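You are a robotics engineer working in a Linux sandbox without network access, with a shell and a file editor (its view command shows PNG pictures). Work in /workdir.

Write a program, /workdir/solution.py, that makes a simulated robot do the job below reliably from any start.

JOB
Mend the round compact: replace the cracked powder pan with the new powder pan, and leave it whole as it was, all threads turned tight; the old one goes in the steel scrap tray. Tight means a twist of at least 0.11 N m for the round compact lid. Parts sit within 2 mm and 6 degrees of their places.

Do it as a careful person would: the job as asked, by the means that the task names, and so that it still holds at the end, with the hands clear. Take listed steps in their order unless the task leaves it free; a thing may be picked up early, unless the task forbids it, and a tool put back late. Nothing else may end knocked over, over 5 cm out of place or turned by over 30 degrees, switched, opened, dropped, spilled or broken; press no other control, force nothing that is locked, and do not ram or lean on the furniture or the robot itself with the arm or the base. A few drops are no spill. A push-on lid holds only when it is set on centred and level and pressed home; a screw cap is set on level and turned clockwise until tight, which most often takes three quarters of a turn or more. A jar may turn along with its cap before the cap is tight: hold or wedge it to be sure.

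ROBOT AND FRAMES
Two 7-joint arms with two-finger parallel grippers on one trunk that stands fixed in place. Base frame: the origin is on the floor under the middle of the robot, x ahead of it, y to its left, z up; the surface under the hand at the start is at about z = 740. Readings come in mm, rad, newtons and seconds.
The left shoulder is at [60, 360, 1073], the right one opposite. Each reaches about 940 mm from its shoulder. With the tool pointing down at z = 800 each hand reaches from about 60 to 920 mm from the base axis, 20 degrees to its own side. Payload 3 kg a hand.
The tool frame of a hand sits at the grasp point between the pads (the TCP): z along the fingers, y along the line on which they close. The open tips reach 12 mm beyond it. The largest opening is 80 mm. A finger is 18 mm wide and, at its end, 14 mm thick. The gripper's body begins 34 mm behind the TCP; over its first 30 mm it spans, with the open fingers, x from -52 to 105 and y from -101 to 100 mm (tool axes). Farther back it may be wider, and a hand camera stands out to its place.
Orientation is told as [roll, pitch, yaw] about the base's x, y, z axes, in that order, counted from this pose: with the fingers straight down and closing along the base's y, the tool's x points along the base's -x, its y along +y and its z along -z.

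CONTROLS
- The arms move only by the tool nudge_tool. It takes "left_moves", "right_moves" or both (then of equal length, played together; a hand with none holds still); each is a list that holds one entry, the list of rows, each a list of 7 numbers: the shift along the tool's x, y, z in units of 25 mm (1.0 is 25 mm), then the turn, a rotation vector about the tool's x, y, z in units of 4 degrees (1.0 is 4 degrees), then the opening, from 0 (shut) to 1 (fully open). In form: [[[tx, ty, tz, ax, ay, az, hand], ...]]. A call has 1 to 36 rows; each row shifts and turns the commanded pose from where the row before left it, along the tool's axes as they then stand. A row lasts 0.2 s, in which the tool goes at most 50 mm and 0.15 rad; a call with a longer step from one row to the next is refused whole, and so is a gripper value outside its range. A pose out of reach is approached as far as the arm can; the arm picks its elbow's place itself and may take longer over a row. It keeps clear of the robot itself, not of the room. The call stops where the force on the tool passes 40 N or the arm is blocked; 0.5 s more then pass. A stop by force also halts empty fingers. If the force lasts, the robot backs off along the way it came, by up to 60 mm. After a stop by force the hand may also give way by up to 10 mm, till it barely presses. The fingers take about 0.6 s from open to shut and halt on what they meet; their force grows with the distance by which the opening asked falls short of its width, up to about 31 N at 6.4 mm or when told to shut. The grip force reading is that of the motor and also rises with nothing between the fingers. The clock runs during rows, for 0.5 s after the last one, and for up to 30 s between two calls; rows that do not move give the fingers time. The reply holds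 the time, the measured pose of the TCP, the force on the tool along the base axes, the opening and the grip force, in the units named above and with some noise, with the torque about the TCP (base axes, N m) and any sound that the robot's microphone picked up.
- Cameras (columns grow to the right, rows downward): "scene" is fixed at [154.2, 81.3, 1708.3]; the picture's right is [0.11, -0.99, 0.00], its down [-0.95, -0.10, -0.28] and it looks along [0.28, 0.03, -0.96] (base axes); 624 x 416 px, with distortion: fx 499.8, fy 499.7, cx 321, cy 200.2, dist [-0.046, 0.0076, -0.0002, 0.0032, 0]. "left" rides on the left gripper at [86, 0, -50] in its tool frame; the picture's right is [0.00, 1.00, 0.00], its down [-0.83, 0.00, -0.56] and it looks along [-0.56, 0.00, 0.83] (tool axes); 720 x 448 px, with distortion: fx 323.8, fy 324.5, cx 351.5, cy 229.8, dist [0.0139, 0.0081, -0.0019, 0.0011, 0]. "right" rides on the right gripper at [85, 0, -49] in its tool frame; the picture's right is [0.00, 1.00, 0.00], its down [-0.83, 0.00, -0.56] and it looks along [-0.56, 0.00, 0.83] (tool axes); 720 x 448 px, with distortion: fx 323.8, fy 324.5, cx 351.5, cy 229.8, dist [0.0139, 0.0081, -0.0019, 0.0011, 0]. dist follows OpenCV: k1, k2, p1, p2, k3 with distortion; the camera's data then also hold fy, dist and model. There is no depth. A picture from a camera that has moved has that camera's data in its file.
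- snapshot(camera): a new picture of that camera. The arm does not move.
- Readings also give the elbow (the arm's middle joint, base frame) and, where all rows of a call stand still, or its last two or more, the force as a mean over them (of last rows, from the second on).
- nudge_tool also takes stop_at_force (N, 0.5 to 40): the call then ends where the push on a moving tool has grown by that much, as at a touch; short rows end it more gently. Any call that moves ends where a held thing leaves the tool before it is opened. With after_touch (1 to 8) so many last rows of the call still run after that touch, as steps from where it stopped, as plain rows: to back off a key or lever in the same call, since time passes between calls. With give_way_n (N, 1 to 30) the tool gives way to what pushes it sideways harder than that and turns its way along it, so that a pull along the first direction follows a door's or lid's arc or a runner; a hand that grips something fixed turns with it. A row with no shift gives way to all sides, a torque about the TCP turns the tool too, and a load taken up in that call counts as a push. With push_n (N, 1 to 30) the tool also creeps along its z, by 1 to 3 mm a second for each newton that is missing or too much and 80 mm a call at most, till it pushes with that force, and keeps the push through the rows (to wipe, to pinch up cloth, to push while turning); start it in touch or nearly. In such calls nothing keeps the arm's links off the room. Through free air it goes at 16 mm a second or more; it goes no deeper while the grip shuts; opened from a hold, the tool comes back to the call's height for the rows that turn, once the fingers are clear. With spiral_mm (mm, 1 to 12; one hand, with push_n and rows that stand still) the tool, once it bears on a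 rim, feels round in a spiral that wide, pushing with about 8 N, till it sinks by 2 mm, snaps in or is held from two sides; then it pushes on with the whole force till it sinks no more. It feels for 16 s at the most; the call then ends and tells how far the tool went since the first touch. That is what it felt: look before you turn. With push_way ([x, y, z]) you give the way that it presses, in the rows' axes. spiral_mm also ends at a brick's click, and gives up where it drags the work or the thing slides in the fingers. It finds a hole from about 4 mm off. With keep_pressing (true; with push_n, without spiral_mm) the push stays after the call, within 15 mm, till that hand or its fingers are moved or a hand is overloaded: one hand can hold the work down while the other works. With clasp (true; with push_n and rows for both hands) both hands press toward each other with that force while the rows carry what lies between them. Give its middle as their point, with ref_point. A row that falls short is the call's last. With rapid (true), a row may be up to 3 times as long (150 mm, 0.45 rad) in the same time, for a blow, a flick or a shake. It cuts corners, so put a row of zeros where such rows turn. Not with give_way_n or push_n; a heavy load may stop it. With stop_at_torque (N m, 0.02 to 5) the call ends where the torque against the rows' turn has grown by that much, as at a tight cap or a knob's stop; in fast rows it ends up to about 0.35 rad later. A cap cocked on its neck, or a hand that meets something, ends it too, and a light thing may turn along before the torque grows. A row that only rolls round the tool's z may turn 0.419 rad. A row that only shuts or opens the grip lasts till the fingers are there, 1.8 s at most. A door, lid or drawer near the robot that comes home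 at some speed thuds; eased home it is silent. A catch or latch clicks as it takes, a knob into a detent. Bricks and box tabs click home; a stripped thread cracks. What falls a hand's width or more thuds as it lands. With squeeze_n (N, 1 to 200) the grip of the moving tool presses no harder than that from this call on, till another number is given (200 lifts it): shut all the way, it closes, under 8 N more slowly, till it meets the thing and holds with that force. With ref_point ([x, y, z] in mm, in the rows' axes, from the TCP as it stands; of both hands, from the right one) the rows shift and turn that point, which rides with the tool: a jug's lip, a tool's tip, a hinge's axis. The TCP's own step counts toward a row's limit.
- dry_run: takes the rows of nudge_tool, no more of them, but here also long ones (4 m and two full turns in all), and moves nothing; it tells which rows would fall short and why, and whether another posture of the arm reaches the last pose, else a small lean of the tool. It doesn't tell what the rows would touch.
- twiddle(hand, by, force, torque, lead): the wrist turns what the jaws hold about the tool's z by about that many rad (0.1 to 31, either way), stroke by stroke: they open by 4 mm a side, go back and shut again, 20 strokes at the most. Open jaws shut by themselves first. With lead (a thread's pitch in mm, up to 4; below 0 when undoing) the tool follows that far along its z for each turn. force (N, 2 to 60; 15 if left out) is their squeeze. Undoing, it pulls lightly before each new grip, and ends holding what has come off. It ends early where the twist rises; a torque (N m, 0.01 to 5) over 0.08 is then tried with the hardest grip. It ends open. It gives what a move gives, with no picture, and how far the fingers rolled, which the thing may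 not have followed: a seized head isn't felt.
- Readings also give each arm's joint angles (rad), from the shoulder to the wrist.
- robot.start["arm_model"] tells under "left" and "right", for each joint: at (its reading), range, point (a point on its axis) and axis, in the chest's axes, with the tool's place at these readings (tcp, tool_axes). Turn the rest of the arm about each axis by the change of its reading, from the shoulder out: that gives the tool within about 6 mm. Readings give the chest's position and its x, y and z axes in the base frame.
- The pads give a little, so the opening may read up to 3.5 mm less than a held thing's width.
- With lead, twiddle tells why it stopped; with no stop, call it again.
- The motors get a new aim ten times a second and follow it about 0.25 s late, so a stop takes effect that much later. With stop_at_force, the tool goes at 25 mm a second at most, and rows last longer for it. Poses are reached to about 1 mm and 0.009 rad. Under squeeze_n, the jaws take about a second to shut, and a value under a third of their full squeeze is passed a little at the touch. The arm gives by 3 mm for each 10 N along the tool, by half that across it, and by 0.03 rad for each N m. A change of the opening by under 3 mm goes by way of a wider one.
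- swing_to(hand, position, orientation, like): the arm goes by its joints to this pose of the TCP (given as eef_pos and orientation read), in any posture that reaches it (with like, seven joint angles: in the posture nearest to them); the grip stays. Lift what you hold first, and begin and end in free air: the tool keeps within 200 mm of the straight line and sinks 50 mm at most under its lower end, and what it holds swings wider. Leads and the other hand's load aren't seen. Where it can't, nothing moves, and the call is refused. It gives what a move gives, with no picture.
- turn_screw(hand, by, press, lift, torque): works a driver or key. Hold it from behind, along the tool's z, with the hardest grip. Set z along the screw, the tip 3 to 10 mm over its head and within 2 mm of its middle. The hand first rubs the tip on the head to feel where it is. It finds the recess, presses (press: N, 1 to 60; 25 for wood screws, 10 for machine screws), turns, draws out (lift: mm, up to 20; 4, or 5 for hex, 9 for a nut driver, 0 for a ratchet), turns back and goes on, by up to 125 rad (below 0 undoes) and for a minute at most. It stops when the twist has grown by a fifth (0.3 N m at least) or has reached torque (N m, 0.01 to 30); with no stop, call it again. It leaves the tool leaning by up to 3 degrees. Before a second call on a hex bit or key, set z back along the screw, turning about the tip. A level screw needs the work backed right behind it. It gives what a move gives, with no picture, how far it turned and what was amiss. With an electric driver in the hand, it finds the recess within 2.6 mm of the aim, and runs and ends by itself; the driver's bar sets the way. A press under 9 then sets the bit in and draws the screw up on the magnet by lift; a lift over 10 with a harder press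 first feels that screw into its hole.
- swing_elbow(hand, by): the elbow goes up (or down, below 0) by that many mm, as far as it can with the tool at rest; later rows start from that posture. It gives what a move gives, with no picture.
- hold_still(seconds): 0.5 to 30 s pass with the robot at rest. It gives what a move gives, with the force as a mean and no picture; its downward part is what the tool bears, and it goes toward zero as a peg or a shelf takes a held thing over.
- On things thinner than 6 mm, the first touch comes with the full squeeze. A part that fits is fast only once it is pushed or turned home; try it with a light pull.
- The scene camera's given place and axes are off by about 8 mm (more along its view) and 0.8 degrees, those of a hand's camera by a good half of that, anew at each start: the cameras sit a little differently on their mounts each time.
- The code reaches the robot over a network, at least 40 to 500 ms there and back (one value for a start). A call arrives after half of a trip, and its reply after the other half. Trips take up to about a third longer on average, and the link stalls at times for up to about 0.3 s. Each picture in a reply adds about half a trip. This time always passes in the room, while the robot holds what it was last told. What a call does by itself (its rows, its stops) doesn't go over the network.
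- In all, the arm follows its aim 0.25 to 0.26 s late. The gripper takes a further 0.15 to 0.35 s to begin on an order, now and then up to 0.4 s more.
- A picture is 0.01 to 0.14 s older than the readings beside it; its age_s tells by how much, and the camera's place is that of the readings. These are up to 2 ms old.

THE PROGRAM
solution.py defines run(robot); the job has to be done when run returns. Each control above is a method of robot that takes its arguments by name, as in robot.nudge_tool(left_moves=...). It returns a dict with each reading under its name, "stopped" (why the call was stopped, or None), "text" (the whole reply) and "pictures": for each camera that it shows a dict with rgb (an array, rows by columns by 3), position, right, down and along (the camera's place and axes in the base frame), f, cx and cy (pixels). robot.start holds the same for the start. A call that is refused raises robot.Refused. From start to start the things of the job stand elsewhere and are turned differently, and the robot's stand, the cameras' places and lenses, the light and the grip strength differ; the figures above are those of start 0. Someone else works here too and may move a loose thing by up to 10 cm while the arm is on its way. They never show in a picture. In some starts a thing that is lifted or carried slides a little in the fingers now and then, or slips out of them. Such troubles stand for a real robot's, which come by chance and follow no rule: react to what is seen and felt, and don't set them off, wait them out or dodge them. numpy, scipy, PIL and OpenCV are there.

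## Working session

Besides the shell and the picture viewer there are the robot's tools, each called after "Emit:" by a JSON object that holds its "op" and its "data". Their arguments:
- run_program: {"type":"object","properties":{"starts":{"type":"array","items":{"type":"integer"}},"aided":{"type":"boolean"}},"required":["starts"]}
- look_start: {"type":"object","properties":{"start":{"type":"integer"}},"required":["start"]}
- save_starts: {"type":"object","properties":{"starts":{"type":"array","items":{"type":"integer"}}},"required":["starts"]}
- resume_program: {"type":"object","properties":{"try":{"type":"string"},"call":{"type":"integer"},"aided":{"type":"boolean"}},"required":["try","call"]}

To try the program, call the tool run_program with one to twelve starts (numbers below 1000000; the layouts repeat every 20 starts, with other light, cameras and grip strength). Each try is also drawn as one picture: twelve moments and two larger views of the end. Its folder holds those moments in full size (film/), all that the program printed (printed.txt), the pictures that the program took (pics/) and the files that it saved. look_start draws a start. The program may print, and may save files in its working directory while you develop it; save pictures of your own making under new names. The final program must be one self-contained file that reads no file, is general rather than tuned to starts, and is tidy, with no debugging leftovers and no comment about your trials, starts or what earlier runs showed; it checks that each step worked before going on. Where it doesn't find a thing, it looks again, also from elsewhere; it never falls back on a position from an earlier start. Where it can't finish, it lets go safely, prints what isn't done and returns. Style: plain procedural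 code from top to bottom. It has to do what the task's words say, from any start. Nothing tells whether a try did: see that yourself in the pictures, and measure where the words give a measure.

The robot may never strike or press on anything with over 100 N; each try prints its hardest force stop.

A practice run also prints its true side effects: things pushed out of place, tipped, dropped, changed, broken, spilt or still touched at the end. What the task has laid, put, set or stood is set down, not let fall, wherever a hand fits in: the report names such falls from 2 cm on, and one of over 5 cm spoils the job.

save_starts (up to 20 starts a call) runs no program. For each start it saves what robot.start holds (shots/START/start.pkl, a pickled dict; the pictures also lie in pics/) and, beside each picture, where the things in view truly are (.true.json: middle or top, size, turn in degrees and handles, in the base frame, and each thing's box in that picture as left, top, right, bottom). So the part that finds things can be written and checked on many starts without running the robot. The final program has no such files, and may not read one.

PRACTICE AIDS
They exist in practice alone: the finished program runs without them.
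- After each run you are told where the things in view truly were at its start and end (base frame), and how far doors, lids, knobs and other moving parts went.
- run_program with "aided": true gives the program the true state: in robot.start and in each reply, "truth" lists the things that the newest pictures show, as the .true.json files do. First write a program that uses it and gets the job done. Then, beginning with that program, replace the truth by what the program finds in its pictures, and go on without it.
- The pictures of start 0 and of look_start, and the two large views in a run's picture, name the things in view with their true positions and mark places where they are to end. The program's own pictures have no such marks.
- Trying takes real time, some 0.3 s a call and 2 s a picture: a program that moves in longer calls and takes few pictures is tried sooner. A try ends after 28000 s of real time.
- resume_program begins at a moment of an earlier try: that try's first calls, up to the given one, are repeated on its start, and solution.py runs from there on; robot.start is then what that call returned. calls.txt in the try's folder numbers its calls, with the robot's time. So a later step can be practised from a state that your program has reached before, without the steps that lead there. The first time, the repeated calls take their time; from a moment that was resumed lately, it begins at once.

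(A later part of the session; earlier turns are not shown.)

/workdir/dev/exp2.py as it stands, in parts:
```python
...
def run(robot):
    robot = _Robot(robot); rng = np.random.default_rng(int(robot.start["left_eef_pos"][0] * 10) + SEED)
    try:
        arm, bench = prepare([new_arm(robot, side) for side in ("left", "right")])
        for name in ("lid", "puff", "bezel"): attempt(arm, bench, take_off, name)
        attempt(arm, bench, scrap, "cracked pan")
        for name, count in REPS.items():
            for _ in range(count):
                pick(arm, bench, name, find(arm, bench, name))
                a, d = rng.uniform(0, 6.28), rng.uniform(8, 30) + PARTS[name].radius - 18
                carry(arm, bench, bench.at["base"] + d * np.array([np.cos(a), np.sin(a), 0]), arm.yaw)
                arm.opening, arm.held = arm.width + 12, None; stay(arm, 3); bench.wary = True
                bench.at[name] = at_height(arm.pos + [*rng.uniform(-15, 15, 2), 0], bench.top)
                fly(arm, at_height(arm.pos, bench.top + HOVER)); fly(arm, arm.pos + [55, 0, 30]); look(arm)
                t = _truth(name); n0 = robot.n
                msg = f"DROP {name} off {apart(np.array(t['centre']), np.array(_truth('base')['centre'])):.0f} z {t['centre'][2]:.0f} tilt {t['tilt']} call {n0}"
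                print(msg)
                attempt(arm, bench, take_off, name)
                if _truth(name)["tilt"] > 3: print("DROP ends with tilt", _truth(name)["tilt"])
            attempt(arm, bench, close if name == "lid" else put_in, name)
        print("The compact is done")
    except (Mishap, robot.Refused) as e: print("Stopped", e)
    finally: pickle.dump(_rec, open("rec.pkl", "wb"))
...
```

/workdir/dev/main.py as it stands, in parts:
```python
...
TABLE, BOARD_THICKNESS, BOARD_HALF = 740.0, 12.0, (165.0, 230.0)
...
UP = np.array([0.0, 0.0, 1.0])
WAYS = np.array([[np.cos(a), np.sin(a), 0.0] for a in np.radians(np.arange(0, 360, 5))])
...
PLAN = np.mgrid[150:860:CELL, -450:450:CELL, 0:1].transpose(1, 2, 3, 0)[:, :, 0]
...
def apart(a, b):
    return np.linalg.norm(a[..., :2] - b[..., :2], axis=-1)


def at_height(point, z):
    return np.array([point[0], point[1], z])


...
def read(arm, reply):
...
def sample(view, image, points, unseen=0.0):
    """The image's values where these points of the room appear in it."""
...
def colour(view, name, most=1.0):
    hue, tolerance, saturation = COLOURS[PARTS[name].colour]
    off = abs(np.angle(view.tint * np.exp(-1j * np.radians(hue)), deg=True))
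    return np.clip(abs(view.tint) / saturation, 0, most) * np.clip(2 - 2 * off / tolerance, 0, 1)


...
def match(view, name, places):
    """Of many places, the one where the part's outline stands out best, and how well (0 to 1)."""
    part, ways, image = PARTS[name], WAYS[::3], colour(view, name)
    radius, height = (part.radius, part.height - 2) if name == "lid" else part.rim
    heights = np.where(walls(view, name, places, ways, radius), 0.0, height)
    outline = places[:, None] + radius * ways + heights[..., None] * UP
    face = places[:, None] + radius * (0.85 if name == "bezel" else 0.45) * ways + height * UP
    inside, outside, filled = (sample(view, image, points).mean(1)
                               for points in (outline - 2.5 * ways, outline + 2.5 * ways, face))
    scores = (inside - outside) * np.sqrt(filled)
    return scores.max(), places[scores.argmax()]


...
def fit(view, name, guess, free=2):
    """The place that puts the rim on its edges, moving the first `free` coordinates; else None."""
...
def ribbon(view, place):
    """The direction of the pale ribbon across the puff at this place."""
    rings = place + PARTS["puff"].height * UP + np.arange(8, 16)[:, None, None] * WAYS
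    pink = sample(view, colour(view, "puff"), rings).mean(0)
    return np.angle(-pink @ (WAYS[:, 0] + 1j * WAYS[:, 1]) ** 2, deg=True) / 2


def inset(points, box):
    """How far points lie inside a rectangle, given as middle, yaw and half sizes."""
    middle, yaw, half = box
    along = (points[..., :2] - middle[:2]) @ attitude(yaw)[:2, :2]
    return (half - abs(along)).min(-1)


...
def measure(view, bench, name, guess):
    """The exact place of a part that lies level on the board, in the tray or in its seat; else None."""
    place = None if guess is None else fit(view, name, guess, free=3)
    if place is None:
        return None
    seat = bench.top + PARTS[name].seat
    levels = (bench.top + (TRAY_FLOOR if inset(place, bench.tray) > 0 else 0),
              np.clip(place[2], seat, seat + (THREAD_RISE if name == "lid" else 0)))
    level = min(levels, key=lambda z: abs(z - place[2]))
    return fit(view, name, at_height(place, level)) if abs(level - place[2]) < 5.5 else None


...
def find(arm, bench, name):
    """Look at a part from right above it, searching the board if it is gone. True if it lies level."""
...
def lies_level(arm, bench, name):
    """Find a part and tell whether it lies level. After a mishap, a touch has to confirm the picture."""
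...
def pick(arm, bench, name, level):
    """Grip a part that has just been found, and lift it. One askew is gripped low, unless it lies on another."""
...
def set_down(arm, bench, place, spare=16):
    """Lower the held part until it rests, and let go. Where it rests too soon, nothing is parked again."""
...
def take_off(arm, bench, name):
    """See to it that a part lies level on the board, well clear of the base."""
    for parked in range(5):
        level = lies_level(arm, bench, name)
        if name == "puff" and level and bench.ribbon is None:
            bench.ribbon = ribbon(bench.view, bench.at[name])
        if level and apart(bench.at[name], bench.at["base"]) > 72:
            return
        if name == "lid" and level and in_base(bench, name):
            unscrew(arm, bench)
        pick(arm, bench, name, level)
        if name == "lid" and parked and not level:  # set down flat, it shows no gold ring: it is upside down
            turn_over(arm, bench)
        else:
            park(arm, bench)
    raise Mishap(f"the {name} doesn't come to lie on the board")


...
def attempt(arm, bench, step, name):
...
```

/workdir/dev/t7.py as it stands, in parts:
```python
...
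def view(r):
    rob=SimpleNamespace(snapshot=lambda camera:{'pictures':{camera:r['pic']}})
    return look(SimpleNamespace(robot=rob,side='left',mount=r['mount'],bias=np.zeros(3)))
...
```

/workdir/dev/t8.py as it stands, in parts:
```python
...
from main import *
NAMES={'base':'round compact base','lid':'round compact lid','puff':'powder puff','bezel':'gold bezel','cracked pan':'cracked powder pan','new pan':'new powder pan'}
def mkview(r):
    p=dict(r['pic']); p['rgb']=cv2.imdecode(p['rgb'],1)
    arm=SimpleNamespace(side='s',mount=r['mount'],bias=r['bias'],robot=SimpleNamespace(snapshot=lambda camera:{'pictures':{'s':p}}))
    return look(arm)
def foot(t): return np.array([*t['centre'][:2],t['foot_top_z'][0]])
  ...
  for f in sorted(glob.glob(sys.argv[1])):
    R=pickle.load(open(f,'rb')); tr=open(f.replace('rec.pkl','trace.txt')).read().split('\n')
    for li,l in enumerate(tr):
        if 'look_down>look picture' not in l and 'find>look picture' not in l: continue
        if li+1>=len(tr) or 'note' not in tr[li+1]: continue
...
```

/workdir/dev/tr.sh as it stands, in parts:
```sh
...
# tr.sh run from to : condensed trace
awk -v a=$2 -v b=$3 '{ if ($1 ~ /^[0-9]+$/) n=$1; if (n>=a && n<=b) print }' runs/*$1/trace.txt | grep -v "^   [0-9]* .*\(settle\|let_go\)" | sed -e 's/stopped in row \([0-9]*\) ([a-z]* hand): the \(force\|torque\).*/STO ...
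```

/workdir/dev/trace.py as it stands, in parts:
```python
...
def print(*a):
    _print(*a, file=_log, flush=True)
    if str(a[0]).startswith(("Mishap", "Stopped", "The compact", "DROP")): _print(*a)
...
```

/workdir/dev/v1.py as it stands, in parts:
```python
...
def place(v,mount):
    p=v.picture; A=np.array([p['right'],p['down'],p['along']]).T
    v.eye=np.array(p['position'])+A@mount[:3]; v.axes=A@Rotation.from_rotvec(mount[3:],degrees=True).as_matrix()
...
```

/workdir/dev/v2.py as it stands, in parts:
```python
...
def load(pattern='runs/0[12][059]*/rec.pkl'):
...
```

View /workdir/pics/v.png

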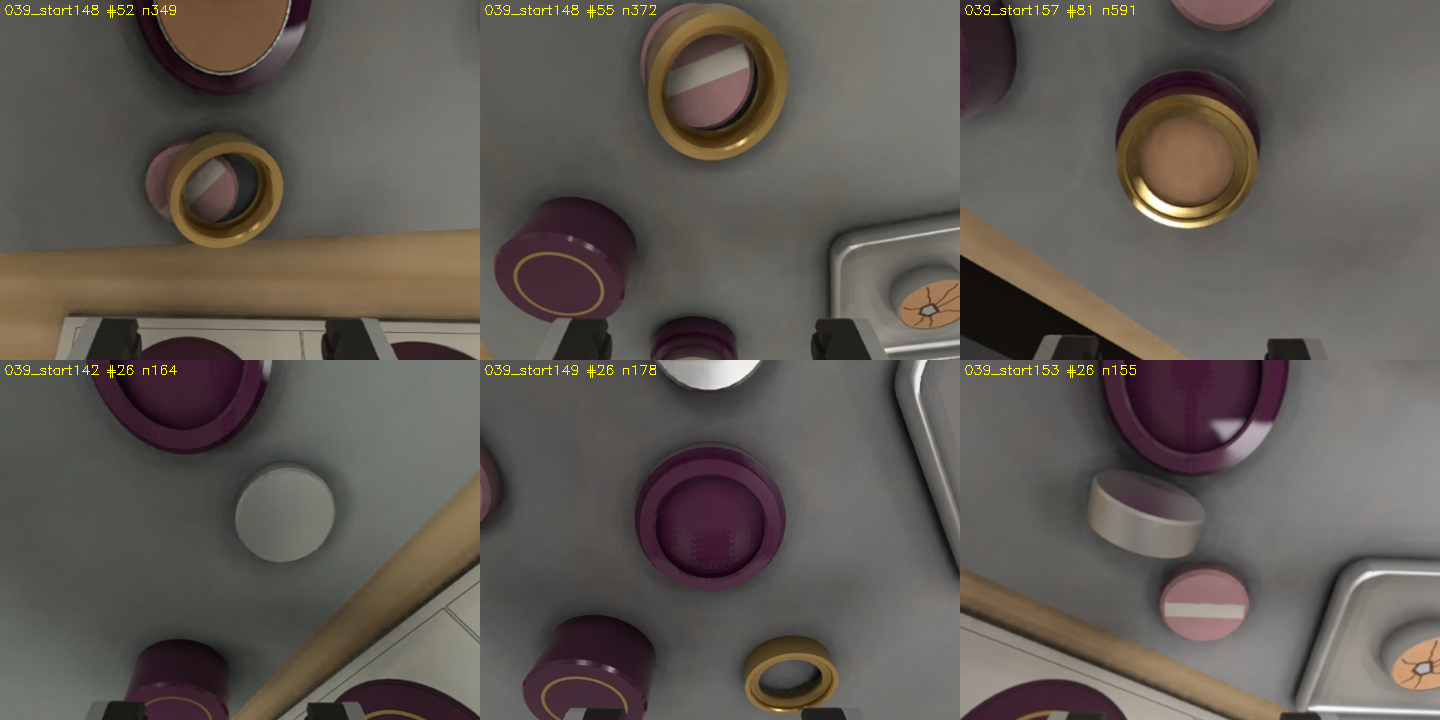

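```bash
cd /workdir; cat > dev/t10.py <<'E'
import sys; sys.path.insert(0,'dev')
from t8 import *
def steel(view,places,q=25):
    ways=WAYS[::3]; outline=places[:,None]+20*ways+13*UP
    img=np.log(view.light)
    inside,outside=(sample(view,img,outline+d*ways) for d in (-2.5,2.5))
    grey=sample(view,abs(view.tint)<0.15,outline-9*ways).mean(1)
    return np.percentile(inside-outside,q,axis=1)*(grey>0.9)
def board(f):
    import re
    return BOARDS[int(f.split('start')[1].split('/')[0])%20]
BOARDS={2:(489,15,-91),9:(477,-22,-89),17:(438,1,-92),13:(526,-9,-92),8:(584,-67,-86),0:(434,66,-90)}
for f,lo,hi,name in (('039_start142',25,34,'new pan'),('039_start149',25,34,'new pan'),('038_start157',26,34,'new pan'),('039_start153',25,33,'new pan'),('035_start153',0,0,'new pan')):
    R=pickle.load(open(f'runs/{f}/rec.pkl','rb')); b=board(f+'/')
    box=(np.array([b[0],b[1],0.]),b[2]+90,BOARD_HALF)
    for i in range(lo,hi):
        v=mkview(R[i]); t=R[i]['truth'][NAMES[name]]; tp=foot(t)
        P=PLAN[inset(PLAN,box)>-20]; out=[]
        for q in (25,50):
            S=np.array([steel(v,P+(752+z)*UP,q) for z in range(0,31,6)])
            near=apart(P,tp)<30
            k=np.unravel_index((S*near).argmax(),S.shape); kf=np.unravel_index((S*~near).argmax(),S.shape)
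            out+=['q%d true %.3f'%(q,S[k]),(P[k[1]]-tp)[:2].round(),k[0]*6,'false %.3f'%S[kf],P[kf[1]][:2]]
        print(f,i,t['tilt'],'h',round(R[i]['pos'][2]-752),*out)
E
python3 dev/t10.py | cut -c1-200
```

```text
039_start142 25 180 h 114 q25 true 0.608 [-2.  1.] 0 false 0.042 [582.5 135. ] q50 true 0.724 [-2. -2.] 0 false 0.240 [582.5 132.5]
039_start142 26 180 h 85 q25 true 0.403 [-2. -2.] 0 false 0.019 [667.5 -87.5] q50 true 0.428 [-2. -2.] 0 false 0.146 [670. -90.]
039_start142 27 180 h 200 q25 true 0.667 [-2.  1.] 0 false 0.045 [522.5 185. ] q50 true 0.703 [-2.  1.] 0 false 0.236 [530.  132.5]
039_start142 28 180 h 300 q25 true 0.463 [-2.  1.] 0 false 0.042 [530. 205.] q50 true 0.495 [-2.  1.] 0 false 0.218 [527.5 197.5]
039_start142 29 180 h 302 q25 true 0.402 [-2.  1.] 6 false 0.033 [522.5 187.5] q50 true 0.503 [ 1. -2.] 0 false 0.314 [522.5 190. ]
039_start142 30 180 h 251 q25 true 0.349 [-2.  1.] 6 false 0.026 [577.5 137.5] q50 true 0.465 [ 1. -2.] 0 false 0.270 [530. 140.]
039_start142 31 180 h 85 q25 true 0.000 [-294. -244.] 0 false 0.116 [517.5 212.5] q50 true 0.000 [-294. -244.] 0 false 0.208 [500.  207.5]
039_start142 32 180 h 251 q25 true 0.467 [-2.  1.] 0 false 0.030 [530. 205.] q50 true 0.503 [-2.  1.] 0 false 0.216 [515.  132.5]
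039_start142 33 180 h 86 q25 true 0.000 [-294. -244.] 0 false 0.100 [520.  212.5] q50 true 0.000 [-26.   6.] 0 false 0.249 [515.  55.]
039_start149 25 180 h 116 q25 true 0.020 [18. 22.] 24 false 0.039 [455.   27.5] q50 true 0.108 [18.  4.] 24 false 0.353 [657.5 -27.5]
039_start149 26 180 h 84 q25 true 0.000 [-109.  166.] 0 false 0.092 [462.5  37.5] q50 true 0.004 [24. 16.] 24 false 0.430 [642.5 145. ]
039_start149 27 180 h 199 q25 true 0.745 [-2.  2.] 0 false 0.048 [382.5  60. ] q50 true 0.876 [-2. -1.] 0 false 0.471 [377.5  55. ]
039_start149 28 180 h 298 q25 true 0.621 [-2.  2.] 0 false 0.032 [402.5  22.5] q50 true 0.690 [-2. -1.] 0 false 0.491 [382.5  62.5]
039_start149 29 180 h 301 q25 true 0.788 [ 4. -1.] 12 false 0.079 [420.   0.] q50 true 0.959 [-2.  2.] 0 false 0.445 [385.  60.]
039_start149 30 180 h 250 q25 true 0.759 [1. 2.] 0 false 0.074 [390.   42.5] q50 true 0.953 [-2.  2.] 0 false 0.446 [430.   97.5]
039_start149 31 180 h 86 q25 true 0.318 [-2.  2.] 0 false 0.103 [395.  15.] q50 true 0.474 [-6.  4.] 6 false 0.366 [425.   92.5]
039_start149 32 180 h 252 q25 true 0.548 [1. 2.] 0 false 0.029 [427.5 -35. ] q50 true 0.607 [-2. -1.] 0 false 0.439 [430.  95.]
039_start149 33 180 h 86 q25 true 0.302 [-2.  2.] 0 false 0.104 [395.  15.] q50 true 0.500 [-2.  2.] 0 false 0.319 [415.   87.5]
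038_start157 26 180 h 86 q25 true 0.436 [-2. -2.] 0 false 0.049 [467.5 167.5] q50 true 0.513 [-2.  0.] 0 false 0.526 [450.  102.5]
038_start157 27 180 h 200 q25 true 0.426 [-2. -2.] 0 false 0.033 [475. 190.] q50 true 0.483 [-2. -2.] 0 false 0.279 [460.  117.5]
038_start157 28 180 h 301 q25 true 0.560 [-2. -2.] 6 false 0.036 [485. 190.] q50 true 0.622 [-2. -2.] 0 false 0.265 [365.  35.]
038_start157 29 180 h 299 q25 true 0.748 [1. 0.] 0 false 0.045 [485.  182.5] q50 true 0.855 [-2.  0.] 0 false 0.305 [485.  182.5]
038_start157 30 180 h 252 q25 true 0.771 [1. 0.] 0 false 0.033 [ 415. -110.] q50 true 0.845 [1. 0.] 0 false 0.251 [550. 125.]
038_start157 31 180 h 84 q25 true -0.000 [-194. -292.] 0 false 0.018 [ 375. -115.] q50 true 0.000 [-194. -292.] 0 false 0.097 [ 370.  -122.5]
038_start157 32 180 h 250 q25 true 0.454 [-2. -2.] 0 false 0.026 [485. 190.] q50 true 0.588 [-2. -2.] 0 false 0.209 [365.  35.]
038_start157 33 180 h 85 q25 true -0.000 [-194. -292.] 0 false 0.015 [ 385.  -107.5] q50 true 0.000 [-194. -292.] 0 false 0.099 [ 370.  -122.5]
039_start153 25 90 h 116 q25 true 0.021 [18. -0.] 6 false 0.046 [592.5 -55. ] q50 true 0.191 [-4. -0.] 12 false 0.397 [ 692.5 -192.5]
039_start153 26 90 h 85 q25 true 0.023 [-2. -0.] 12 false 0.039 [645.  -27.5] q50 true 0.324 [-7. -0.] 18 false 0.309 [595. -55.]
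039_start153 27 90 h 200 q25 true 0.023 [8. 2.] 0 false 0.101 [ 487.5 -100. ] q50 true 0.178 [-2.  2.] 0 false 0.319 [592.5 -52.5]
039_start153 28 90 h 300 q25 true -0.000 [-274.  -93.] 0 false 0.053 [627.5  35. ] q50 true 0.131 [-10.  -0.] 24 false 0.210 [592.5 -40. ]
039_start153 29 90 h 300 q25 true 0.000 [-274.  -93.] 0 false 0.052 [637.5  40. ] q50 true 0.065 [10.  7.] 12 false 0.243 [620.   32.5]
039_start153 30 90 h 250 q25 true 0.000 [-274.  -93.] 0 false 0.056 [637.5  40. ] q50 true 0.072 [10.  7.] 0 false 0.290 [592.5 -47.5]
039_start153 31 90 h 85 q25 true -0.000 [-274.  -93.] 0 false 0.103 [ 510. -130.] q50 true 0.000 [-274.  -93.] 0 false 0.350 [ 515.  -127.5]
039_start153 32 90 h 251 q25 true 0.033 [-2. -3.] 6 false 0.058 [555.   12.5] q50 true 0.166 [ 0. -6.] 0 false 0.410 [710.  60.]
```

```bash
cd /workdir; python3 - <<'E'
s=open('dev/main.py').read()
def rep(a,b):
    global s
    assert s.count(a)==1,(s.count(a),a)
    s=s.replace(a,b)
rep('''    inside, outside, filled = (sample(view, image, points).mean(1)
                               for points in (outline - 2.5 * ways, outline + 2.5 * ways, face))
    scores = (inside - outside) * np.sqrt(filled)
''','''    inner, outer = outline - 2.5 * ways, outline + 2.5 * ways
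    inside, outside, filled = (sample(view, image, points).mean(1) for points in (inner, outer, face))
    scores = (inside - outside) * np.sqrt(filled)
    if part.colour == "peach":  # a pan's steel back, grey and paler than the shade all round it, is a faint match
        paler = np.log(sample(view, view.light, inner, 1.0) / sample(view, view.light, outer, 1.0))
        grey = sample(view, abs(view.tint) < 0.15, face).mean(1) > 0.9
        scores = np.maximum(scores, 0.3 * np.tanh(np.percentile(paler, 25, axis=1) / 0.3) * grey)
''')
rep('''    """The direction of the pale ribbon across the puff at this place."""''','''    """The direction of the pale ribbon across the puff at this place; None if none shows."""''')
rep('''    return np.angle(-pink @ (WAYS[:, 0] + 1j * WAYS[:, 1]) ** 2, deg=True) / 2
''','''    wave = -pink @ (WAYS[:, 0] + 1j * WAYS[:, 1]) ** 2
    return np.angle(wave, deg=True) / 2 if abs(wave) > 4 else None
''')
rep('''    """The exact place of a part that lies level on the board, in the tray or in its seat; else None."""''','''    """The exact place of a part that lies level and top up on the board, in the tray or in its seat; else None."""''')
rep('''    return fit(view, name, at_height(place, level)) if abs(level - place[2]) < 5.5 else None
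''','''    place = fit(view, name, at_height(place, level)) if abs(level - place[2]) < 5.5 else None
    return None if place is None or (name == "puff" and ribbon(view, place) is None) else place
''')
rep('''        if name == "lid" and parked and not level:  # set down flat, it shows no gold ring: it is upside down''','''        if parked and not level:  # set down flat, it still doesn't show its top: it is upside down''')
rep('''        level = lies_level(arm, bench, name)
        if level and inset(bench.at[name], bench.tray) > 22:
            return
        pick(arm, bench, name, level)
        set_down(arm, bench, middle, spare=10)
''','''        if not lies_level(arm, bench, name):
            take_off(arm, bench, name)
        if inset(bench.at[name], bench.tray) > 22:
            return
        pick(arm, bench, name, True)
        set_down(arm, bench, middle, spare=10)
''')
open('dev/main.py','w').write(s)
E
awk 'length>120' dev/main.py
cat > dev/t11.py <<'E'
import sys; sys.path.insert(0,'dev')
from t8 import *
M=[]
for f in sorted(sum((glob.glob(g) for g in sys.argv[1:]),[])):
    R=pickle.load(open(f,'rb')); tr=open(f.replace('rec.pkl','trace.txt')).read().split('\n')
    for li,l in enumerate(tr):
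        if 'find>look picture' not in l or li+1>=len(tr) or 'note puff' not in tr[li+1]: continue
        r=R[int(l.split()[-1])]; v=mkview(r); t=r['truth']['powder puff']
        g=np.array(tr[li+1].split('[')[1].split(']')[0].split(),float)
        rings = g + 11.5 * UP + np.arange(8, 16)[:, None, None] * WAYS
        pink = sample(v, colour(v, "puff"), rings).mean(0)
        M.append((t['tilt'],abs(pink @ (WAYS[:, 0] + 1j * WAYS[:, 1]) ** 2)))
M=np.array(M); print(np.sort(M[M[:,0]<30,1])[[0,1,2,3,10,-1]].round(1),len(M),np.sort(M[M[:,0]>150,1])[-4:].round(1))
E
python3 dev/t11.py 'runs/03[3-9]*/rec.pkl'
```

```text
[13.1 15.  15.1 15.1 15.2 15.9] 333 [0. 0. 0. 0.]
```

```bash
cd /workdir; python3 - <<'E'
s=open('dev/exp2.py').read()
s=s.replace('''                pick(arm, bench, name, find(arm, bench, name))
''','''                attempt(arm, bench, lambda arm, bench, name: pick(arm, bench, name, find(arm, bench, name)), name)
''')
open('dev/exp2.py','w').write(s)
E
cp dev/main.py dev/main_v5.py; cat dev/main.py dev/trace.py dev/exp2.py > solution.py
```

```text
(no output)
```

Emit:
{"op": "run_program", "data": {"starts": [140,142,149,157,144,146], "aided": true}}

```text
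start 140: the program ran to its end; ended at 4413 s after 2401 calls; force stops 0; side effects: pot lid is still touched; picture: runs/040_start140/film.png
truly, at the start (base frame, mm): round compact base middle [388.0, 12.0, 760.0], turned -129.0 degrees; new powder pan middle [397.0, 104.0, 758.0], turned 2.0 degrees; round compact lid middle [388.0, 12.0, 780.0], turned -129.0 degrees; scrap tray top [504.0, 231.0, 756.0], turned -90.0 degrees; steel scrap tray middle [504.0, 231.0, 759.0], turned -90.0 degrees; compact leaflet middle [739.0, 70.0, 873.0], turned -96.0 degrees; repairs work board middle [434.0, 66.0, 746.0], turned -90.0 degrees
truly, at the end (base frame, mm): round compact base middle [365.0, 18.0, 760.0], turned -102.0 degrees; powder puff middle [364.0, 19.0, 785.0], turned 55.0 degrees; gold bezel middle [365.0, 18.0, 776.0], turned -19.0 degrees; round compact lid middle [500.0, 5.0, 942.0], turned 98.0 degrees; cracked powder pan middle [505.0, 232.0, 762.0], turned -169.0 degrees; scrap tray top [504.0, 231.0, 756.0], turned -90.0 degrees; repairs work board middle [434.0, 66.0, 746.0], turned -90.0 degrees; compact leaflet middle [739.0, 70.0, 873.0], turned -96.0 degrees; steel scrap tray middle [504.0, 231.0, 759.0], turned -90.0 degrees; pink face cloth middle [356.0, -665.0, 761.0]; black sock tray middle [585.0, -425.0, 757.0], turned -90.0 degrees; white guest towel middle [546.0, -650.0, 757.0]
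DROP new pan off 35 z 770 tilt 47 call 174
DROP new pan off 33 z 771 tilt 51 call 223
DROP new pan off 0 z 770 tilt 0 call 270
DROP bezel off 29 z 772 tilt 38 call 363
DROP bezel off 72 z 758 tilt 180 call 416
DROP ends with tilt 180
DROP bezel off 70 z 775 tilt 49 call 474
DROP puff off 12 z 788 tilt 7 call 561
DROP puff off 65 z 757 tilt 180 call 613
DROP puff off 8 z 787 tilt 13 call 702
Mishap: the fingers closed to 0 mm, which isn't the puff.
DROP lid off 48 z 781 tilt 90 call 840
Mishap: the lid doesn't come to lie on the board.
Mishap: the lid doesn't come to lie on the board.
Mishap: the lid doesn't come to lie on the board.
Mishap: the lid doesn't come to lie on the board.
Mishap: the lid doesn't come to lie on the board.
Mishap: the lid doesn't come to lie on the board.
Mishap: the lid doesn't come to lie on the board.
Mishap: it found no way there; nothing moved.
Mishap: row 1 steps farther than a row can; nothing moved.
Mishap: row 1 steps farther than a row can; nothing moved.
Mishap: row 1 steps farther than a row can; nothing moved.
Stopped it found no way there; nothing moved

start 142: the program ran to its end; ended at 1622 s after 758 calls; force stops 0; side effects: none; picture: runs/040_start142/film.png
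truly, at the start (base frame, mm): round compact base middle [531.0, 46.0, 760.0], turned -104.0 degrees; new powder pan middle [444.0, 7.0, 758.0], turned 17.0 degrees; round compact lid middle [531.0, 46.0, 780.0], turned -104.0 degrees; scrap tray top [561.0, 179.0, 756.0], turned -91.0 degrees; steel scrap tray middle [561.0, 179.0, 759.0], turned -91.0 degrees; repairs work board middle [489.0, 15.0, 746.0], turned -91.0 degrees; compact leaflet middle [795.0, 55.0, 873.0], turned -95.0 degrees; black sock tray middle [635.0, -475.0, 757.0], turned -90.0 degrees
truly, at the end (base frame, mm): round compact base middle [534.0, 42.0, 760.0], turned -100.0 degrees; new powder pan middle [534.0, 42.0, 770.0], turned 64.0 degrees; powder puff middle [431.0, 106.0, 757.0], turned -85.0 degrees; gold bezel middle [502.0, 12.0, 777.0], turned -33.0 degrees; round compact lid middle [545.0, -57.0, 768.0], turned 120.0 degrees; cracked powder pan middle [560.0, 180.0, 762.0], turned -145.0 degrees; scrap tray top [561.0, 178.0, 756.0], turned -91.0 degrees; steel scrap tray middle [561.0, 178.0, 759.0], turned -91.0 degrees; compact leaflet middle [795.0, 55.0, 873.0], turned -95.0 degrees; repairs work board middle [489.0, 14.0, 746.0], turned -91.0 degrees; pink face cloth middle [406.0, -715.0, 761.0]; black sock tray middle [635.0, -475.0, 757.0], turned -90.0 degrees; white guest towel middle [596.0, -700.0, 757.0]
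DROP new pan off 67 z 758 tilt 180 call 169
DROP new pan off 15 z 775 tilt 0 call 285
DROP new pan off 22 z 775 tilt 0 call 331
Mishap: the new pan stands 3.0 mm too high.
DROP bezel off 73 z 758 tilt 180 call 456
DROP ends with tilt 180
DROP bezel off 44 z 777 tilt 90 call 504
Mishap: the bezel wasn't found.
Mishap: the arm doesn't reach its aim.
Mishap: the fingers closed to 0 mm, which isn't the bezel.
Mishap: the bezel wasn't found.
Mishap: the bezel wasn't found.
Mishap: the bezel wasn't found.
Mishap: the bezel wasn't found.
Mishap: the fingers closed to 0 mm, which isn't the bezel.
Stopped the fingers closed to 0 mm, which isn't the bezel

start 149: the program ran to its end; ended at 1522 s after 723 calls; force stops 0; side effects: none; picture: runs/040_start149/film.png
truly, at the start (base frame, mm): round compact base middle [459.0, -77.0, 760.0], turned -42.0 degrees; new powder pan middle [380.0, -64.0, 758.0], turned 177.0 degrees; round compact lid middle [459.0, -77.0, 780.0], turned -42.0 degrees; scrap tray top [423.0, 57.0, 756.0], turned -54.0 degrees; black sock tray middle [635.0, -475.0, 757.0], turned -90.0 degrees; compact leaflet middle [826.0, 34.0, 873.0], turned -71.0 degrees; repairs work board middle [477.0, -22.0, 746.0], turned -89.0 degrees; steel scrap tray middle [423.0, 57.0, 759.0], turned -54.0 degrees
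truly, at the end (base frame, mm): round compact base middle [462.0, -74.0, 760.0], turned -38.0 degrees; new powder pan middle [462.0, -74.0, 770.0], turned -2.0 degrees; powder puff middle [545.0, -14.0, 757.0], turned -38.0 degrees; gold bezel middle [452.0, -115.0, 777.0], turned 0.0 degrees; round compact lid middle [516.0, -163.0, 768.0], turned -164.0 degrees; cracked powder pan middle [422.0, 59.0, 762.0], turned -53.0 degrees; scrap tray top [423.0, 57.0, 756.0], turned -54.0 degrees; steel scrap tray middle [423.0, 57.0, 759.0], turned -54.0 degrees; repairs work board middle [477.0, -22.0, 746.0], turned -89.0 degrees; compact leaflet middle [826.0, 34.0, 873.0], turned -71.0 degrees
DROP new pan off 65 z 758 tilt 180 call 160
Mishap: the fingers closed to 0 mm, which isn't the new pan.
DROP new pan off 18 z 775 tilt 0 call 309
DROP new pan off 14 z 775 tilt 0 call 363
DROP bezel off 42 z 777 tilt 90 call 457
Mishap: the fingers closed to 0 mm, which isn't the bezel.
Mishap: the fingers closed to 0 mm, which isn't the bezel.
Mishap: the fingers closed to 0 mm, which isn't the bezel.
Mishap: the fingers closed to 0 mm, which isn't the bezel.
Mishap: the bezel wasn't found.
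Mishap: the fingers closed to 0 mm, which isn't the bezel.
Mishap: the fingers closed to 0 mm, which isn't the bezel.
Mishap: the fingers closed to 0 mm, which isn't the bezel.
Stopped the fingers closed to 0 mm, which isn't the bezel

start 157: the program ran to its end; ended at 2598 s after 1102 calls; force stops 0; side effects: none; picture: runs/040_start157/film.png
truly, at the start (base frame, mm): round compact base middle [377.0, 29.0, 760.0], turned -109.0 degrees; new powder pan middle [515.0, -26.0, 758.0], turned -12.0 degrees; round compact lid middle [377.0, 29.0, 780.0], turned -109.0 degrees; scrap tray top [514.0, 163.0, 756.0], turned -92.0 degrees; compact leaflet middle [734.0, -88.0, 873.0], turned -88.0 degrees; repairs work board middle [438.0, 1.0, 746.0], turned -92.0 degrees; steel scrap tray middle [514.0, 163.0, 759.0], turned -92.0 degrees; black sock tray middle [585.0, -475.0, 757.0], turned -90.0 degrees
truly, at the end (base frame, mm): round compact base middle [383.0, 21.0, 760.0], turned -111.0 degrees; round compact lid middle [383.0, 21.0, 780.0], turned -17.0 degrees; cracked powder pan middle [515.0, 162.0, 762.0], turned -151.0 degrees; scrap tray top [514.0, 163.0, 756.0], turned -92.0 degrees; repairs work board middle [438.0, 1.0, 746.0], turned -92.0 degrees; steel scrap tray middle [514.0, 163.0, 759.0], turned -92.0 degrees; compact leaflet middle [734.0, -88.0, 873.0], turned -88.0 degrees; black sock tray middle [585.0, -475.0, 757.0], turned -90.0 degrees; pink face cloth middle [356.0, -715.0, 761.0]; white guest towel middle [546.0, -700.0, 757.0]
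DROP new pan off 14 z 775 tilt 0 call 157
DROP new pan off 13 z 775 tilt 0 call 201
DROP new pan off 34 z 770 tilt 47 call 251
DROP bezel off 30 z 772 tilt 37 call 366
DROP bezel off 71 z 758 tilt 180 call 412
DROP ends with tilt 180
DROP bezel off 70 z 758 tilt 0 call 457
DROP puff off 14 z 788 tilt 0 call 536
DROP puff off 63 z 757 tilt 180 call 590
Mishap: the arm was stopped on its way.
DROP puff off 19 z 788 tilt 0 call 671
DROP lid off 99 z 768 tilt 180 call 764
DROP lid off 93 z 768 tilt 180 call 867
DROP lid off 100 z 768 tilt 180 call 953
The compact is done

start 144: the program ran to its end; ended at 718 s after 332 calls; force stops 0; side effects: none; picture: runs/040_start144/film.png
truly, at the start (base frame, mm): round compact base middle [570.0, -99.0, 760.0], turned -112.0 degrees; new powder pan middle [653.0, -89.0, 758.0], turned -99.0 degrees; round compact lid middle [570.0, -99.0, 780.0], turned -112.0 degrees; scrap tray top [662.0, 136.0, 756.0], turned -94.0 degrees; steel scrap tray middle [662.0, 136.0, 759.0], turned -94.0 degrees; black sock tray middle [735.0, -525.0, 757.0], turned -90.0 degrees; repairs work board middle [581.0, -24.0, 746.0], turned -94.0 degrees
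truly, at the end (base frame, mm): round compact base middle [571.0, -102.0, 760.0], turned -109.0 degrees; new powder pan middle [571.0, -102.0, 770.0], turned -42.0 degrees; powder puff middle [498.0, -32.0, 757.0], turned -109.0 degrees; gold bezel middle [595.0, 5.0, 758.0], turned -108.0 degrees; round compact lid middle [548.0, -167.0, 768.0], turned 125.0 degrees; cracked powder pan middle [660.0, 140.0, 762.0], turned -151.0 degrees; scrap tray top [662.0, 136.0, 756.0], turned -94.0 degrees; repairs work board middle [581.0, -24.0, 746.0], turned -94.0 degrees; steel scrap tray middle [662.0, 136.0, 759.0], turned -94.0 degrees; compact leaflet middle [933.0, 17.0, 873.0], turned -92.0 degrees; pink face cloth middle [506.0, -765.0, 761.0]
DROP new pan off 20 z 775 tilt 0 call 155
DROP new pan off 35 z 769 tilt 41 call 200
DROP new pan off 7 z 775 tilt 13 call 237
Mishap: the fingers closed to 51 mm, which isn't the new pan.
Mishap: something is in the hand's way.
Mishap: something is in the hand's way.
Mishap: something is in the hand's way.
Mishap: something is in the hand's way.
Mishap: something is in the hand's way.
Mishap: something is in the hand's way.
Mishap: something is in the hand's way.
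Stopped something is in the hand's way

start 146: the program ran to its end; ended at 1223 s after 602 calls; force stops 0; side effects: none; picture: runs/040_start146/film.png
truly, at the start (base frame, mm): round compact base middle [502.0, -39.0, 760.0], turned -124.0 degrees; new powder pan middle [352.0, 35.0, 758.0], turned -12.0 degrees; round compact lid middle [502.0, -39.0, 780.0], turned -124.0 degrees; scrap tray top [498.0, 179.0, 756.0], turned -88.0 degrees; steel scrap tray middle [498.0, 179.0, 759.0], turned -88.0 degrees; compact leaflet middle [758.0, -24.0, 873.0], turned -89.0 degrees; black sock tray middle [585.0, -475.0, 757.0], turned -90.0 degrees; repairs work board middle [433.0, 12.0, 746.0], turned -88.0 degrees
truly, at the end (base frame, mm): round compact base middle [503.0, -41.0, 760.0], turned -118.0 degrees; new powder pan middle [503.0, -41.0, 770.0], turned -177.0 degrees; powder puff middle [517.0, -143.0, 757.0], turned -120.0 degrees; gold bezel middle [493.0, -78.0, 777.0], turned 177.0 degrees; round compact lid middle [413.0, -87.0, 768.0], turned 113.0 degrees; cracked powder pan middle [495.0, 177.0, 762.0], turned -163.0 degrees; scrap tray top [498.0, 179.0, 756.0], turned -88.0 degrees; steel scrap tray middle [498.0, 179.0, 759.0], turned -88.0 degrees; compact leaflet middle [758.0, -24.0, 873.0], turned -89.0 degrees; repairs work board middle [433.0, 12.0, 746.0], turned -88.0 degrees; black sock tray middle [585.0, -475.0, 757.0], turned -90.0 degrees; pink face cloth middle [356.0, -715.0, 761.0]; white guest towel middle [546.0, -700.0, 757.0]
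DROP new pan off 33 z 770 tilt 47 call 160
DROP new pan off 14 z 775 tilt 0 call 197
DROP new pan off 19 z 775 tilt 0 call 250
DROP bezel off 38 z 777 tilt 90 call 334
Mishap: the bezel wasn't found.
Mishap: the fingers closed to 0 mm, which isn't the bezel.
Mishap: the fingers closed to 0 mm, which isn't the bezel.
Mishap: the fingers closed to 0 mm, which isn't the bezel.
Mishap: the fingers closed to 0 mm, which isn't the bezel.
Mishap: the bezel wasn't found.
Mishap: the fingers closed to 0 mm, which isn't the bezel.
Mishap: the fingers closed to 0 mm, which isn't the bezel.
Stopped the fingers closed to 0 mm, which isn't the bezel
```

```bash
cd /workdir; flt(){ awk -v a=$2 -v b=$3 '{ if ($1 ~ /^[0-9]+$/) n=$1; if (n>=a && n<=b) print }' runs/$1/trace.txt | grep -v "settle\|let_go\|travel>fly" | sed -e 's/stopped in row \([0-9]*\).*/STOP\1/; s/take_off>//; s/feel_top>touch>shift//; s/ T [-0-9.]* w/ w/' | cut -c1-150; echo; }; flt 040_start144 237 285; flt 040_start140 2385 2401;  grep -B4 -A6 "^Mishap" runs/040_start157/trace.txt | cut -c1-200
```

```text
   237 look picture 35
DROP new pan off 7 z 775 tilt 13 call 237
   239 lies_level>find>look picture 36
      note new pan [ 575.1 -108.   763.9] err [ 0.1 -0.   1.9]
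   241 lies_level>probe>feel_top>sink>shift 511.4 [575.3, -107.9, 828.7] 0 F [-1.1, -0.2, -0.3] w 26.4 0.0
   242 lies_level>probe> 518.3 [575.4, -108.6, 794.3] 0 F [0.0, -0.4, 0.7] w 26.5 0.4 STOP31
   243 lies_level>probe>fly 519.8 [575.7, -108.2, 836.3] 0 F [0.8, -0.6, 0.4] w 26.4 0.2
   245 pick>probe>feel_top>sink>shift 524.7 [575.5, -107.6, 829.1] -60 F [0.3, -0.3, 0.5] w 26.4 0.0
   246 pick>probe> 532.5 [575.5, -108.1, 789.3] -60 F [-0.4, -0.4, 0.9] w 26.6 0.0 STOP35
   247 pick>probe>fly 533.9 [575.4, -107.3, 836.5] -60 F [-0.1, -0.4, -0.2] w 26.8 0.1
   250 pick>shift 544.1 [575.2, -107.6, 793.2] -60 F [0.4, -0.1, 0.2] w 66.6 0.2
   251 pick>shift 547.3 [575.0, -107.8, 779.2] -60 F [0.9, 0.5, -0.7] w 66.6 0.0
   252 pick>stay 549.1 [574.6, -107.8, 779.2] -60 F [1.3, 0.8, -0.3] w 50.9 19.7
Mishap: the fingers closed to 51 mm, which isn't the new pan.
   257 recover>fly 556.5 [575.4, -106.8, 836.2] -60 F [0.6, -0.1, 0.1] w 66.6 0.0
      truth round compact base [571.0, -102.0, 760.0] tilt 0
      truth new powder pan [570.0, -102.0, 770.0] tilt 0
   259 lies_level>find>look picture 37
      note new pan [ 570.1 -102.3  763.9] err [ 0.1 -0.3 -0.1]
   261 lies_level>probe>feel_top>sink>shift 563.9 [570.5, -101.8, 828.3] 0 F [-0.5, -0.2, -0.1] w 26.5 0.0
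   263 lies_level>probe> 572.5 [569.9, -101.5, 789.3] 0 F [-1.0, 0.0, -0.1] w 26.5 0.1 STOP34
   264 lies_level>probe>fly 573.9 [569.8, -101.8, 836.4] 0 F [0.3, 0.0, 0.1] w 26.5 0.0
   266 pick>sink>shift 579.2 [570.2, -102.7, 796.0] 0 F [-0.6, 0.1, 1.2] w 55.5 0.0 STOP16
Mishap: something is in the hand's way.
   267 recover>fly 580.5 [569.6, -102.0, 836.1] 0 F [0.2, 0.5, -0.4] w 55.5 0.1
   269 lies_level>find>look picture 38
      note new pan [ 570.8 -102.3  763.9] err [ 0.8 -0.3 -0.1]
   271 lies_level>probe>feel_top>sink>shift 585.3 [571.0, -103.2, 828.5] 0 F [0.0, -0.1, 0.9] w 25.5 0.1
   273 lies_level>probe> 594.4 [571.0, -102.2, 789.1] 0 F [0.3, 0.9, 0.3] w 25.5 0.1 STOP36
   274 lies_level>probe>fly 595.7 [570.8, -102.1, 836.8] 0 F [-0.3, -0.7, 0.0] w 25.5 0.2
   277 pick>sink>shift 601.9 [571.5, -103.0, 796.0] 0 F [0.6, 0.4, 0.6] w 55.8 0.1 STOP16
Mishap: something is in the hand's way.
   278 recover>fly 603.3 [570.9, -103.0, 837.1] 0 F [-0.1, -0.6, 0.2] w 55.8 0.0
   280 lies_level>find>look picture 39
      note new pan [ 570.2 -102.2  763.9] err [ 0.2 -0.2 -0.1]
   282 lies_level>probe>feel_top>sink>shift 608.1 [570.1, -102.5, 828.0] 0 F [-0.6, 0.9, -0.9] w 25.2 0.1
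   284 lies_level>probe> 617.0 [570.9, -101.8, 789.2] 0 F [0.6, -0.6, -0.1] w 25.2 0.0 STOP36
   285 lies_level>probe>fly 618.3 [571.0, -101.7, 837.2] 0 F [-0.4, 0.7, -0.1] w 25.2 0.0

   2385 turn_over>fly 4384.0 [460.0, 61.3, 943.2] 0 F [0.4, 0.4, -0.1] w 57.0 19.9
   2386 turn_over>swing left 4387.0 [500.1, 0.1, 942.0] [-90.  45.  -0.] [-44.  53.  69. 132.  84.  41. -25.] w 57.0 None
   2387 turn_over>swing right 4390.3 [501.4, -125.1, 940.5] [ -90.   45. -180.] [ -9.  20.  13. 138.  91.  84.  68.] w 79.9 None
   2388 turn_over>sink>shift 4398.1 [500.6, -16.9, 941.2] 180 F [0.2, -0.5, -0.2] w 79.9 0.1
   2389 turn_over>sink>shift 4398.9 [501.3, -14.1, 942.0] 180 F [-0.3, -0.4, 0.0] w 79.9 0.1
   2391 turn_over>stay 4401.2 [502.2, -15.0, 940.2] 180 F [2.8, 1.6, -0.4] w 23.6 19.9
   2396 turn_over>retire>shift 4408.9 [501.6, -83.6, 940.1] 180 F [-0.2, 0.0, 0.1] w 79.9 0.1
   2397 turn_over>retire>swing right 4412.4 [380.0, -480.1, 1069.7] [ 0. -0.  0.] [  5. -41. -23. 153. -16.  66.  -6.] w 79.9 None
Mishap: it found no way there; nothing moved.
Mishap: row 1 steps farther than a row can; nothing moved.
Mishap: row 1 steps farther than a row can; nothing moved.
Mishap: row 1 steps farther than a row can; nothing moved.
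Stopped it found no way there; nothing moved

   634 take_off>turn_over>retire>shift 1476.2 [499.8, 70.9, 942.7] 0 F [-0.1, -0.7, 0.8] T -0.02 w 79.8 0.0
   635 take_off>turn_over>retire>swing left 1479.8 [379.2, 480.1, 1070.9] [-0.  0.  0.] [-29. -38.   8. 154.   6.  64. -25.] w 79.8 None
   636 take_off>turn_over>swing right 1484.4 [500.1, 0.6, 942.7] [ 0. -0. -0.] [ 34.  13.   6. 122.  -2.  45.  41.] w 0.4 None
   637 take_off>turn_over>recover>fly 1485.6 [500.1, 0.4, 942.6] 0 F [-0.3, -0.4, 0.9] T -0.01 w 0.0 12.7 stopped in row 1 (right hand): the held thing left the tool; the commanded pose is now the mea
Mishap: the arm was stopped on its way.
   638 take_off>turn_over>recover>let_go>stay 1486.8 [500.1, 0.4, 942.6] 0 F [0.0, 0.2, 1.4] T 0.03 w 0.0 13.0
   639 take_off>turn_over>recover>let_go>stay 1488.3 [500.1, 0.4, 942.6] 0 F [0.2, -0.4, 0.3] T 0.02 w 2.0 0.0
   640 take_off>turn_over>recover>let_go>stay 1490.0 [500.1, 0.4, 942.6] 0 F [0.0, -0.7, -0.2] T -0.03 w 6.1 0.0
   641 take_off>turn_over>recover>let_go>stay 1491.6 [500.1, 0.4, 942.6] 0 F [0.3, 1.0, 0.5] T -0.01 w 26.1 0.1
   642 take_off>turn_over>recover>fly 1493.2 [500.1, 0.4, 942.6] 0 F [0.2, 0.0, 0.2] T -0.01 w 26.1 0.2
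   643 take_off>turn_over>retire>let_go>stay 1495.0 [500.1, 0.4, 942.6] 0 F [0.4, 0.5, 0.1] T 0.02 w 24.0 0.1
```

```bash
cd /workdir; grep -n "truth round compact lid" runs/040_start144/trace.txt; sed -n '/^   62[0-9] /p;/^   63[0-4] /p' runs/040_start157/trace.txt | cut -c1-150; cat dev/moves.py; python3 dev/moves.py 'runs/03[0-4]*/rec.pkl' | cut -c1-150 | tail -40
```

```text
4:      truth round compact lid [570.0, -99.0, 780.0] tilt 0
47:      truth round compact lid [572.0, -101.0, 782.0] tilt 0
59:      truth round compact lid [572.0, -102.0, 784.0] tilt 0
75:      truth round compact lid [475.0, -133.0, 768.0] tilt 0
209:      truth round compact lid [548.0, -167.0, 768.0] tilt 0
   620 take_off>pick>fly 1440.8 [355.4, 125.1, 809.6] -45 F [-0.4, 1.0, -0.3] T 0.04 w 40.5 21.2
   621 take_off>turn_over>fly 1444.2 [354.3, 124.3, 942.8] -45 F [0.3, -0.1, 0.7] T -0.02 w 40.5 21.2
   622 take_off>turn_over>swing left 1448.0 [500.3, -0.2, 942.7] [-90.  45.  -0.] [-44.  53.  69. 132.  84.  41. -25.] w 40.5 None
   623 take_off>turn_over>swing right 1452.1 [500.9, -134.1, 943.3] [-90.  45. 180.] [-72.  66.  75. 142.  50.  37.  83.] w 80.1 None
   624 take_off>turn_over>sink>shift 1460.3 [500.6, -26.1, 942.4] 180 F [0.3, 0.1, 0.1] T -0.04 w 80.1 0.1
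   625 take_off>turn_over>sink>shift 1461.6 [500.9, -22.5, 943.6] 180 F [0.0, 0.4, -0.6] T -0.02 w 80.1 0.1
   626 take_off>turn_over>sink>settle>shift 1462.8 [500.0, -23.4, 941.1] 180 F [-0.5, 0.7, 0.1] T 0.01 w 80.1 0.0
   627 take_off>turn_over>sink>settle>shift 1464.0 [501.3, -24.8, 942.7] 180 F [0.0, 0.3, 0.3] T 0.01 w 80.1 0.0
   628 take_off>turn_over>sink>settle>shift 1465.2 [500.5, -23.8, 942.4] 180 F [-0.3, 0.0, -0.1] T 0.01 w 80.1 0.0
   629 take_off>turn_over>stay 1467.0 [501.3, -24.1, 941.5] 180 F [2.2, -0.5, 0.6] T 0.02 w 40.4 21.2
   630 take_off>turn_over>retire>let_go>stay 1468.7 [499.2, -0.2, 942.8] 0 F [-2.5, -0.3, 2.9] T -0.13 w 40.6 7.1
   631 take_off>turn_over>retire>let_go>stay 1470.4 [500.0, 0.1, 942.7] 0 F [-0.3, 0.3, -0.1] T 0.01 w 42.8 0.0
   632 take_off>turn_over>retire>let_go>stay 1472.1 [500.0, 0.1, 942.7] 0 F [-0.2, 0.2, -0.8] T -0.01 w 46.9 0.1
   633 take_off>turn_over>retire>let_go>stay 1473.7 [500.0, 0.1, 942.7] 0 F [0.2, 0.3, 0.0] T 0.0 w 79.8 0.2
   634 take_off>turn_over>retire>shift 1476.2 [499.8, 70.9, 942.7] 0 F [-0.1, -0.7, 0.8] T -0.02 w 79.8 0.0
import sys; sys.path.insert(0,'dev')
from t8 import *
import json
B={}
for s in range(20):
    for f in glob.glob(f'shots/{s}/pics/*scene.true.json'):
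        d=json.load(open(f)); d=d if isinstance(d,list) else d.get('things',d)
        B[s]=[x for x in d if x['name']=='repairs work board'][0]
for f in sorted(glob.glob(sys.argv[1])):
    R=pickle.load(open(f,'rb')); s=int(f.split('start')[1].split('/')[0]); b=B[s%20]; box=(np.array(b['centre']),b['yaw']+90,BOARD_HALF)
    if not R or 'tag' not in R[0]: continue
    for a,c in zip(R,R[1:]):
        for k,t in c['truth'].items():
            if k in a['truth'] and t['foot_top_z'][0]<757 and a['truth'][k]['foot_top_z'][0]<757 and 'release' not in c['tag']:
                p,q=np.array(a['truth'][k]['centre']),np.array(t['centre'])
                if apart(p,q)>12: print(f[5:17],k,c['n'],c['tag'][-28:],'by',round(apart(p,q)),'inset',round(inset(p,box)),'->',round(inset(q,box)),'z',t['foot_top_z'][0],'yaw',a['truth'][k]['yaw'],t['yaw'])
030_start19/ powder puff 222 put_in>take_off>find>look by 70 inset 71 -> 43 z 752.0 yaw -141.0 -140.0
030_start4/r round compact lid 153 put_in>seat>find>look by 98 inset 148 -> 118 z 752.0 yaw 141.0 144.0
031_start22/ round compact lid 115 take_off>find>look by 89 inset 128 -> 71 z 752.0 yaw 118.0 120.0
031_start22/ gold bezel 200 put_in>take_off>find>look by 215 inset 108 -> 69 z 750.0 yaw -114.0 -98.0
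031_start22/ gold bezel 232 put_in>take_off>find>look by 36 inset 112 -> 146 z 752.0 yaw -100.0 -97.0
031_start22/ gold bezel 268 put_in>take_off>find>look by 133 inset 116 -> 89 z 750.0 yaw -97.0 -89.0
031_start22/ gold bezel 280 put_in>take_off>find>look by 141 inset 89 -> 107 z 752.0 yaw -89.0 -90.0
031_start22/ powder puff 327 put_in>take_off>find>look by 75 inset 102 -> 156 z 752.0 yaw -114.0 -108.0
031_start23/ powder puff 227 put_in>take_off>find>look by 50 inset 75 -> 79 z 752.0 yaw -32.0 -43.0
031_start25/ gold bezel 143 take_off>find>look by 22 inset 164 -> 157 z 750.0 yaw -64.0 -41.0
031_start25/ new powder pan 240 put_in>take_off>find>look by 42 inset 77 -> 119 z 752.0 yaw 101.0 101.0
031_start25/ new powder pan 276 put_in>take_off>find>look by 87 inset 77 -> 145 z 752.0 yaw 101.0 101.0
031_start25/ gold bezel 389 put_in>take_off>find>look by 93 inset 59 -> 122 z 750.0 yaw 46.0 45.0
031_start25/ round compact lid 413 put_in>take_off>find>look by 13 inset 96 -> 83 z 752.0 yaw 147.0 137.0
031_start25/ gold bezel 413 put_in>take_off>find>look by 54 inset 122 -> 78 z 752.0 yaw 45.0 75.0
031_start25/ gold bezel 480 put_in>take_off>find>look by 69 inset 71 -> 114 z 752.0 yaw -165.0 -165.0
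031_start26/ new powder pan 201 put_in>take_off>find>look by 21 inset 85 -> 105 z 752.0 yaw -12.0 -12.0
031_start27/ new powder pan 187 put_in>take_off>find>look by 152 inset 92 -> 152 z 747.0 yaw -81.0 -78.0
031_start31/ gold bezel 214 put_in>take_off>find>look by 37 inset 140 -> 163 z 752.0 yaw -41.0 -41.0
031_start31/ gold bezel 232 put_in>take_off>find>look by 68 inset 163 -> 138 z 752.0 yaw -41.0 -40.0
032_start21/ new powder pan 225 put_in>take_off>find>look by 66 inset 30 -> 64 z 752.0 yaw 150.0 156.0
032_start21/ gold bezel 301 put_in>take_off>find>look by 12 inset 46 -> 55 z 752.0 yaw -112.0 -111.0
032_start23/ powder puff 235 put_in>take_off>find>look by 43 inset 76 -> 78 z 752.0 yaw -31.0 -42.0
033_start103 gold bezel 166 put_in>take_off>find>look by 58 inset 65 -> 123 z 752.0 yaw -31.0 -26.0
033_start111 new powder pan 169 put_in>take_off>find>look by 67 inset 88 -> 59 z 752.0 yaw -140.0 -139.0
034_start115 powder puff 140 put_in>take_off>find>look by 59 inset 80 -> 55 z 752.0 yaw -132.0 -132.0
034_start118 new powder pan 168 put_in>take_off>find>look by 71 inset 126 -> 117 z 752.0 yaw -137.0 -143.0
```

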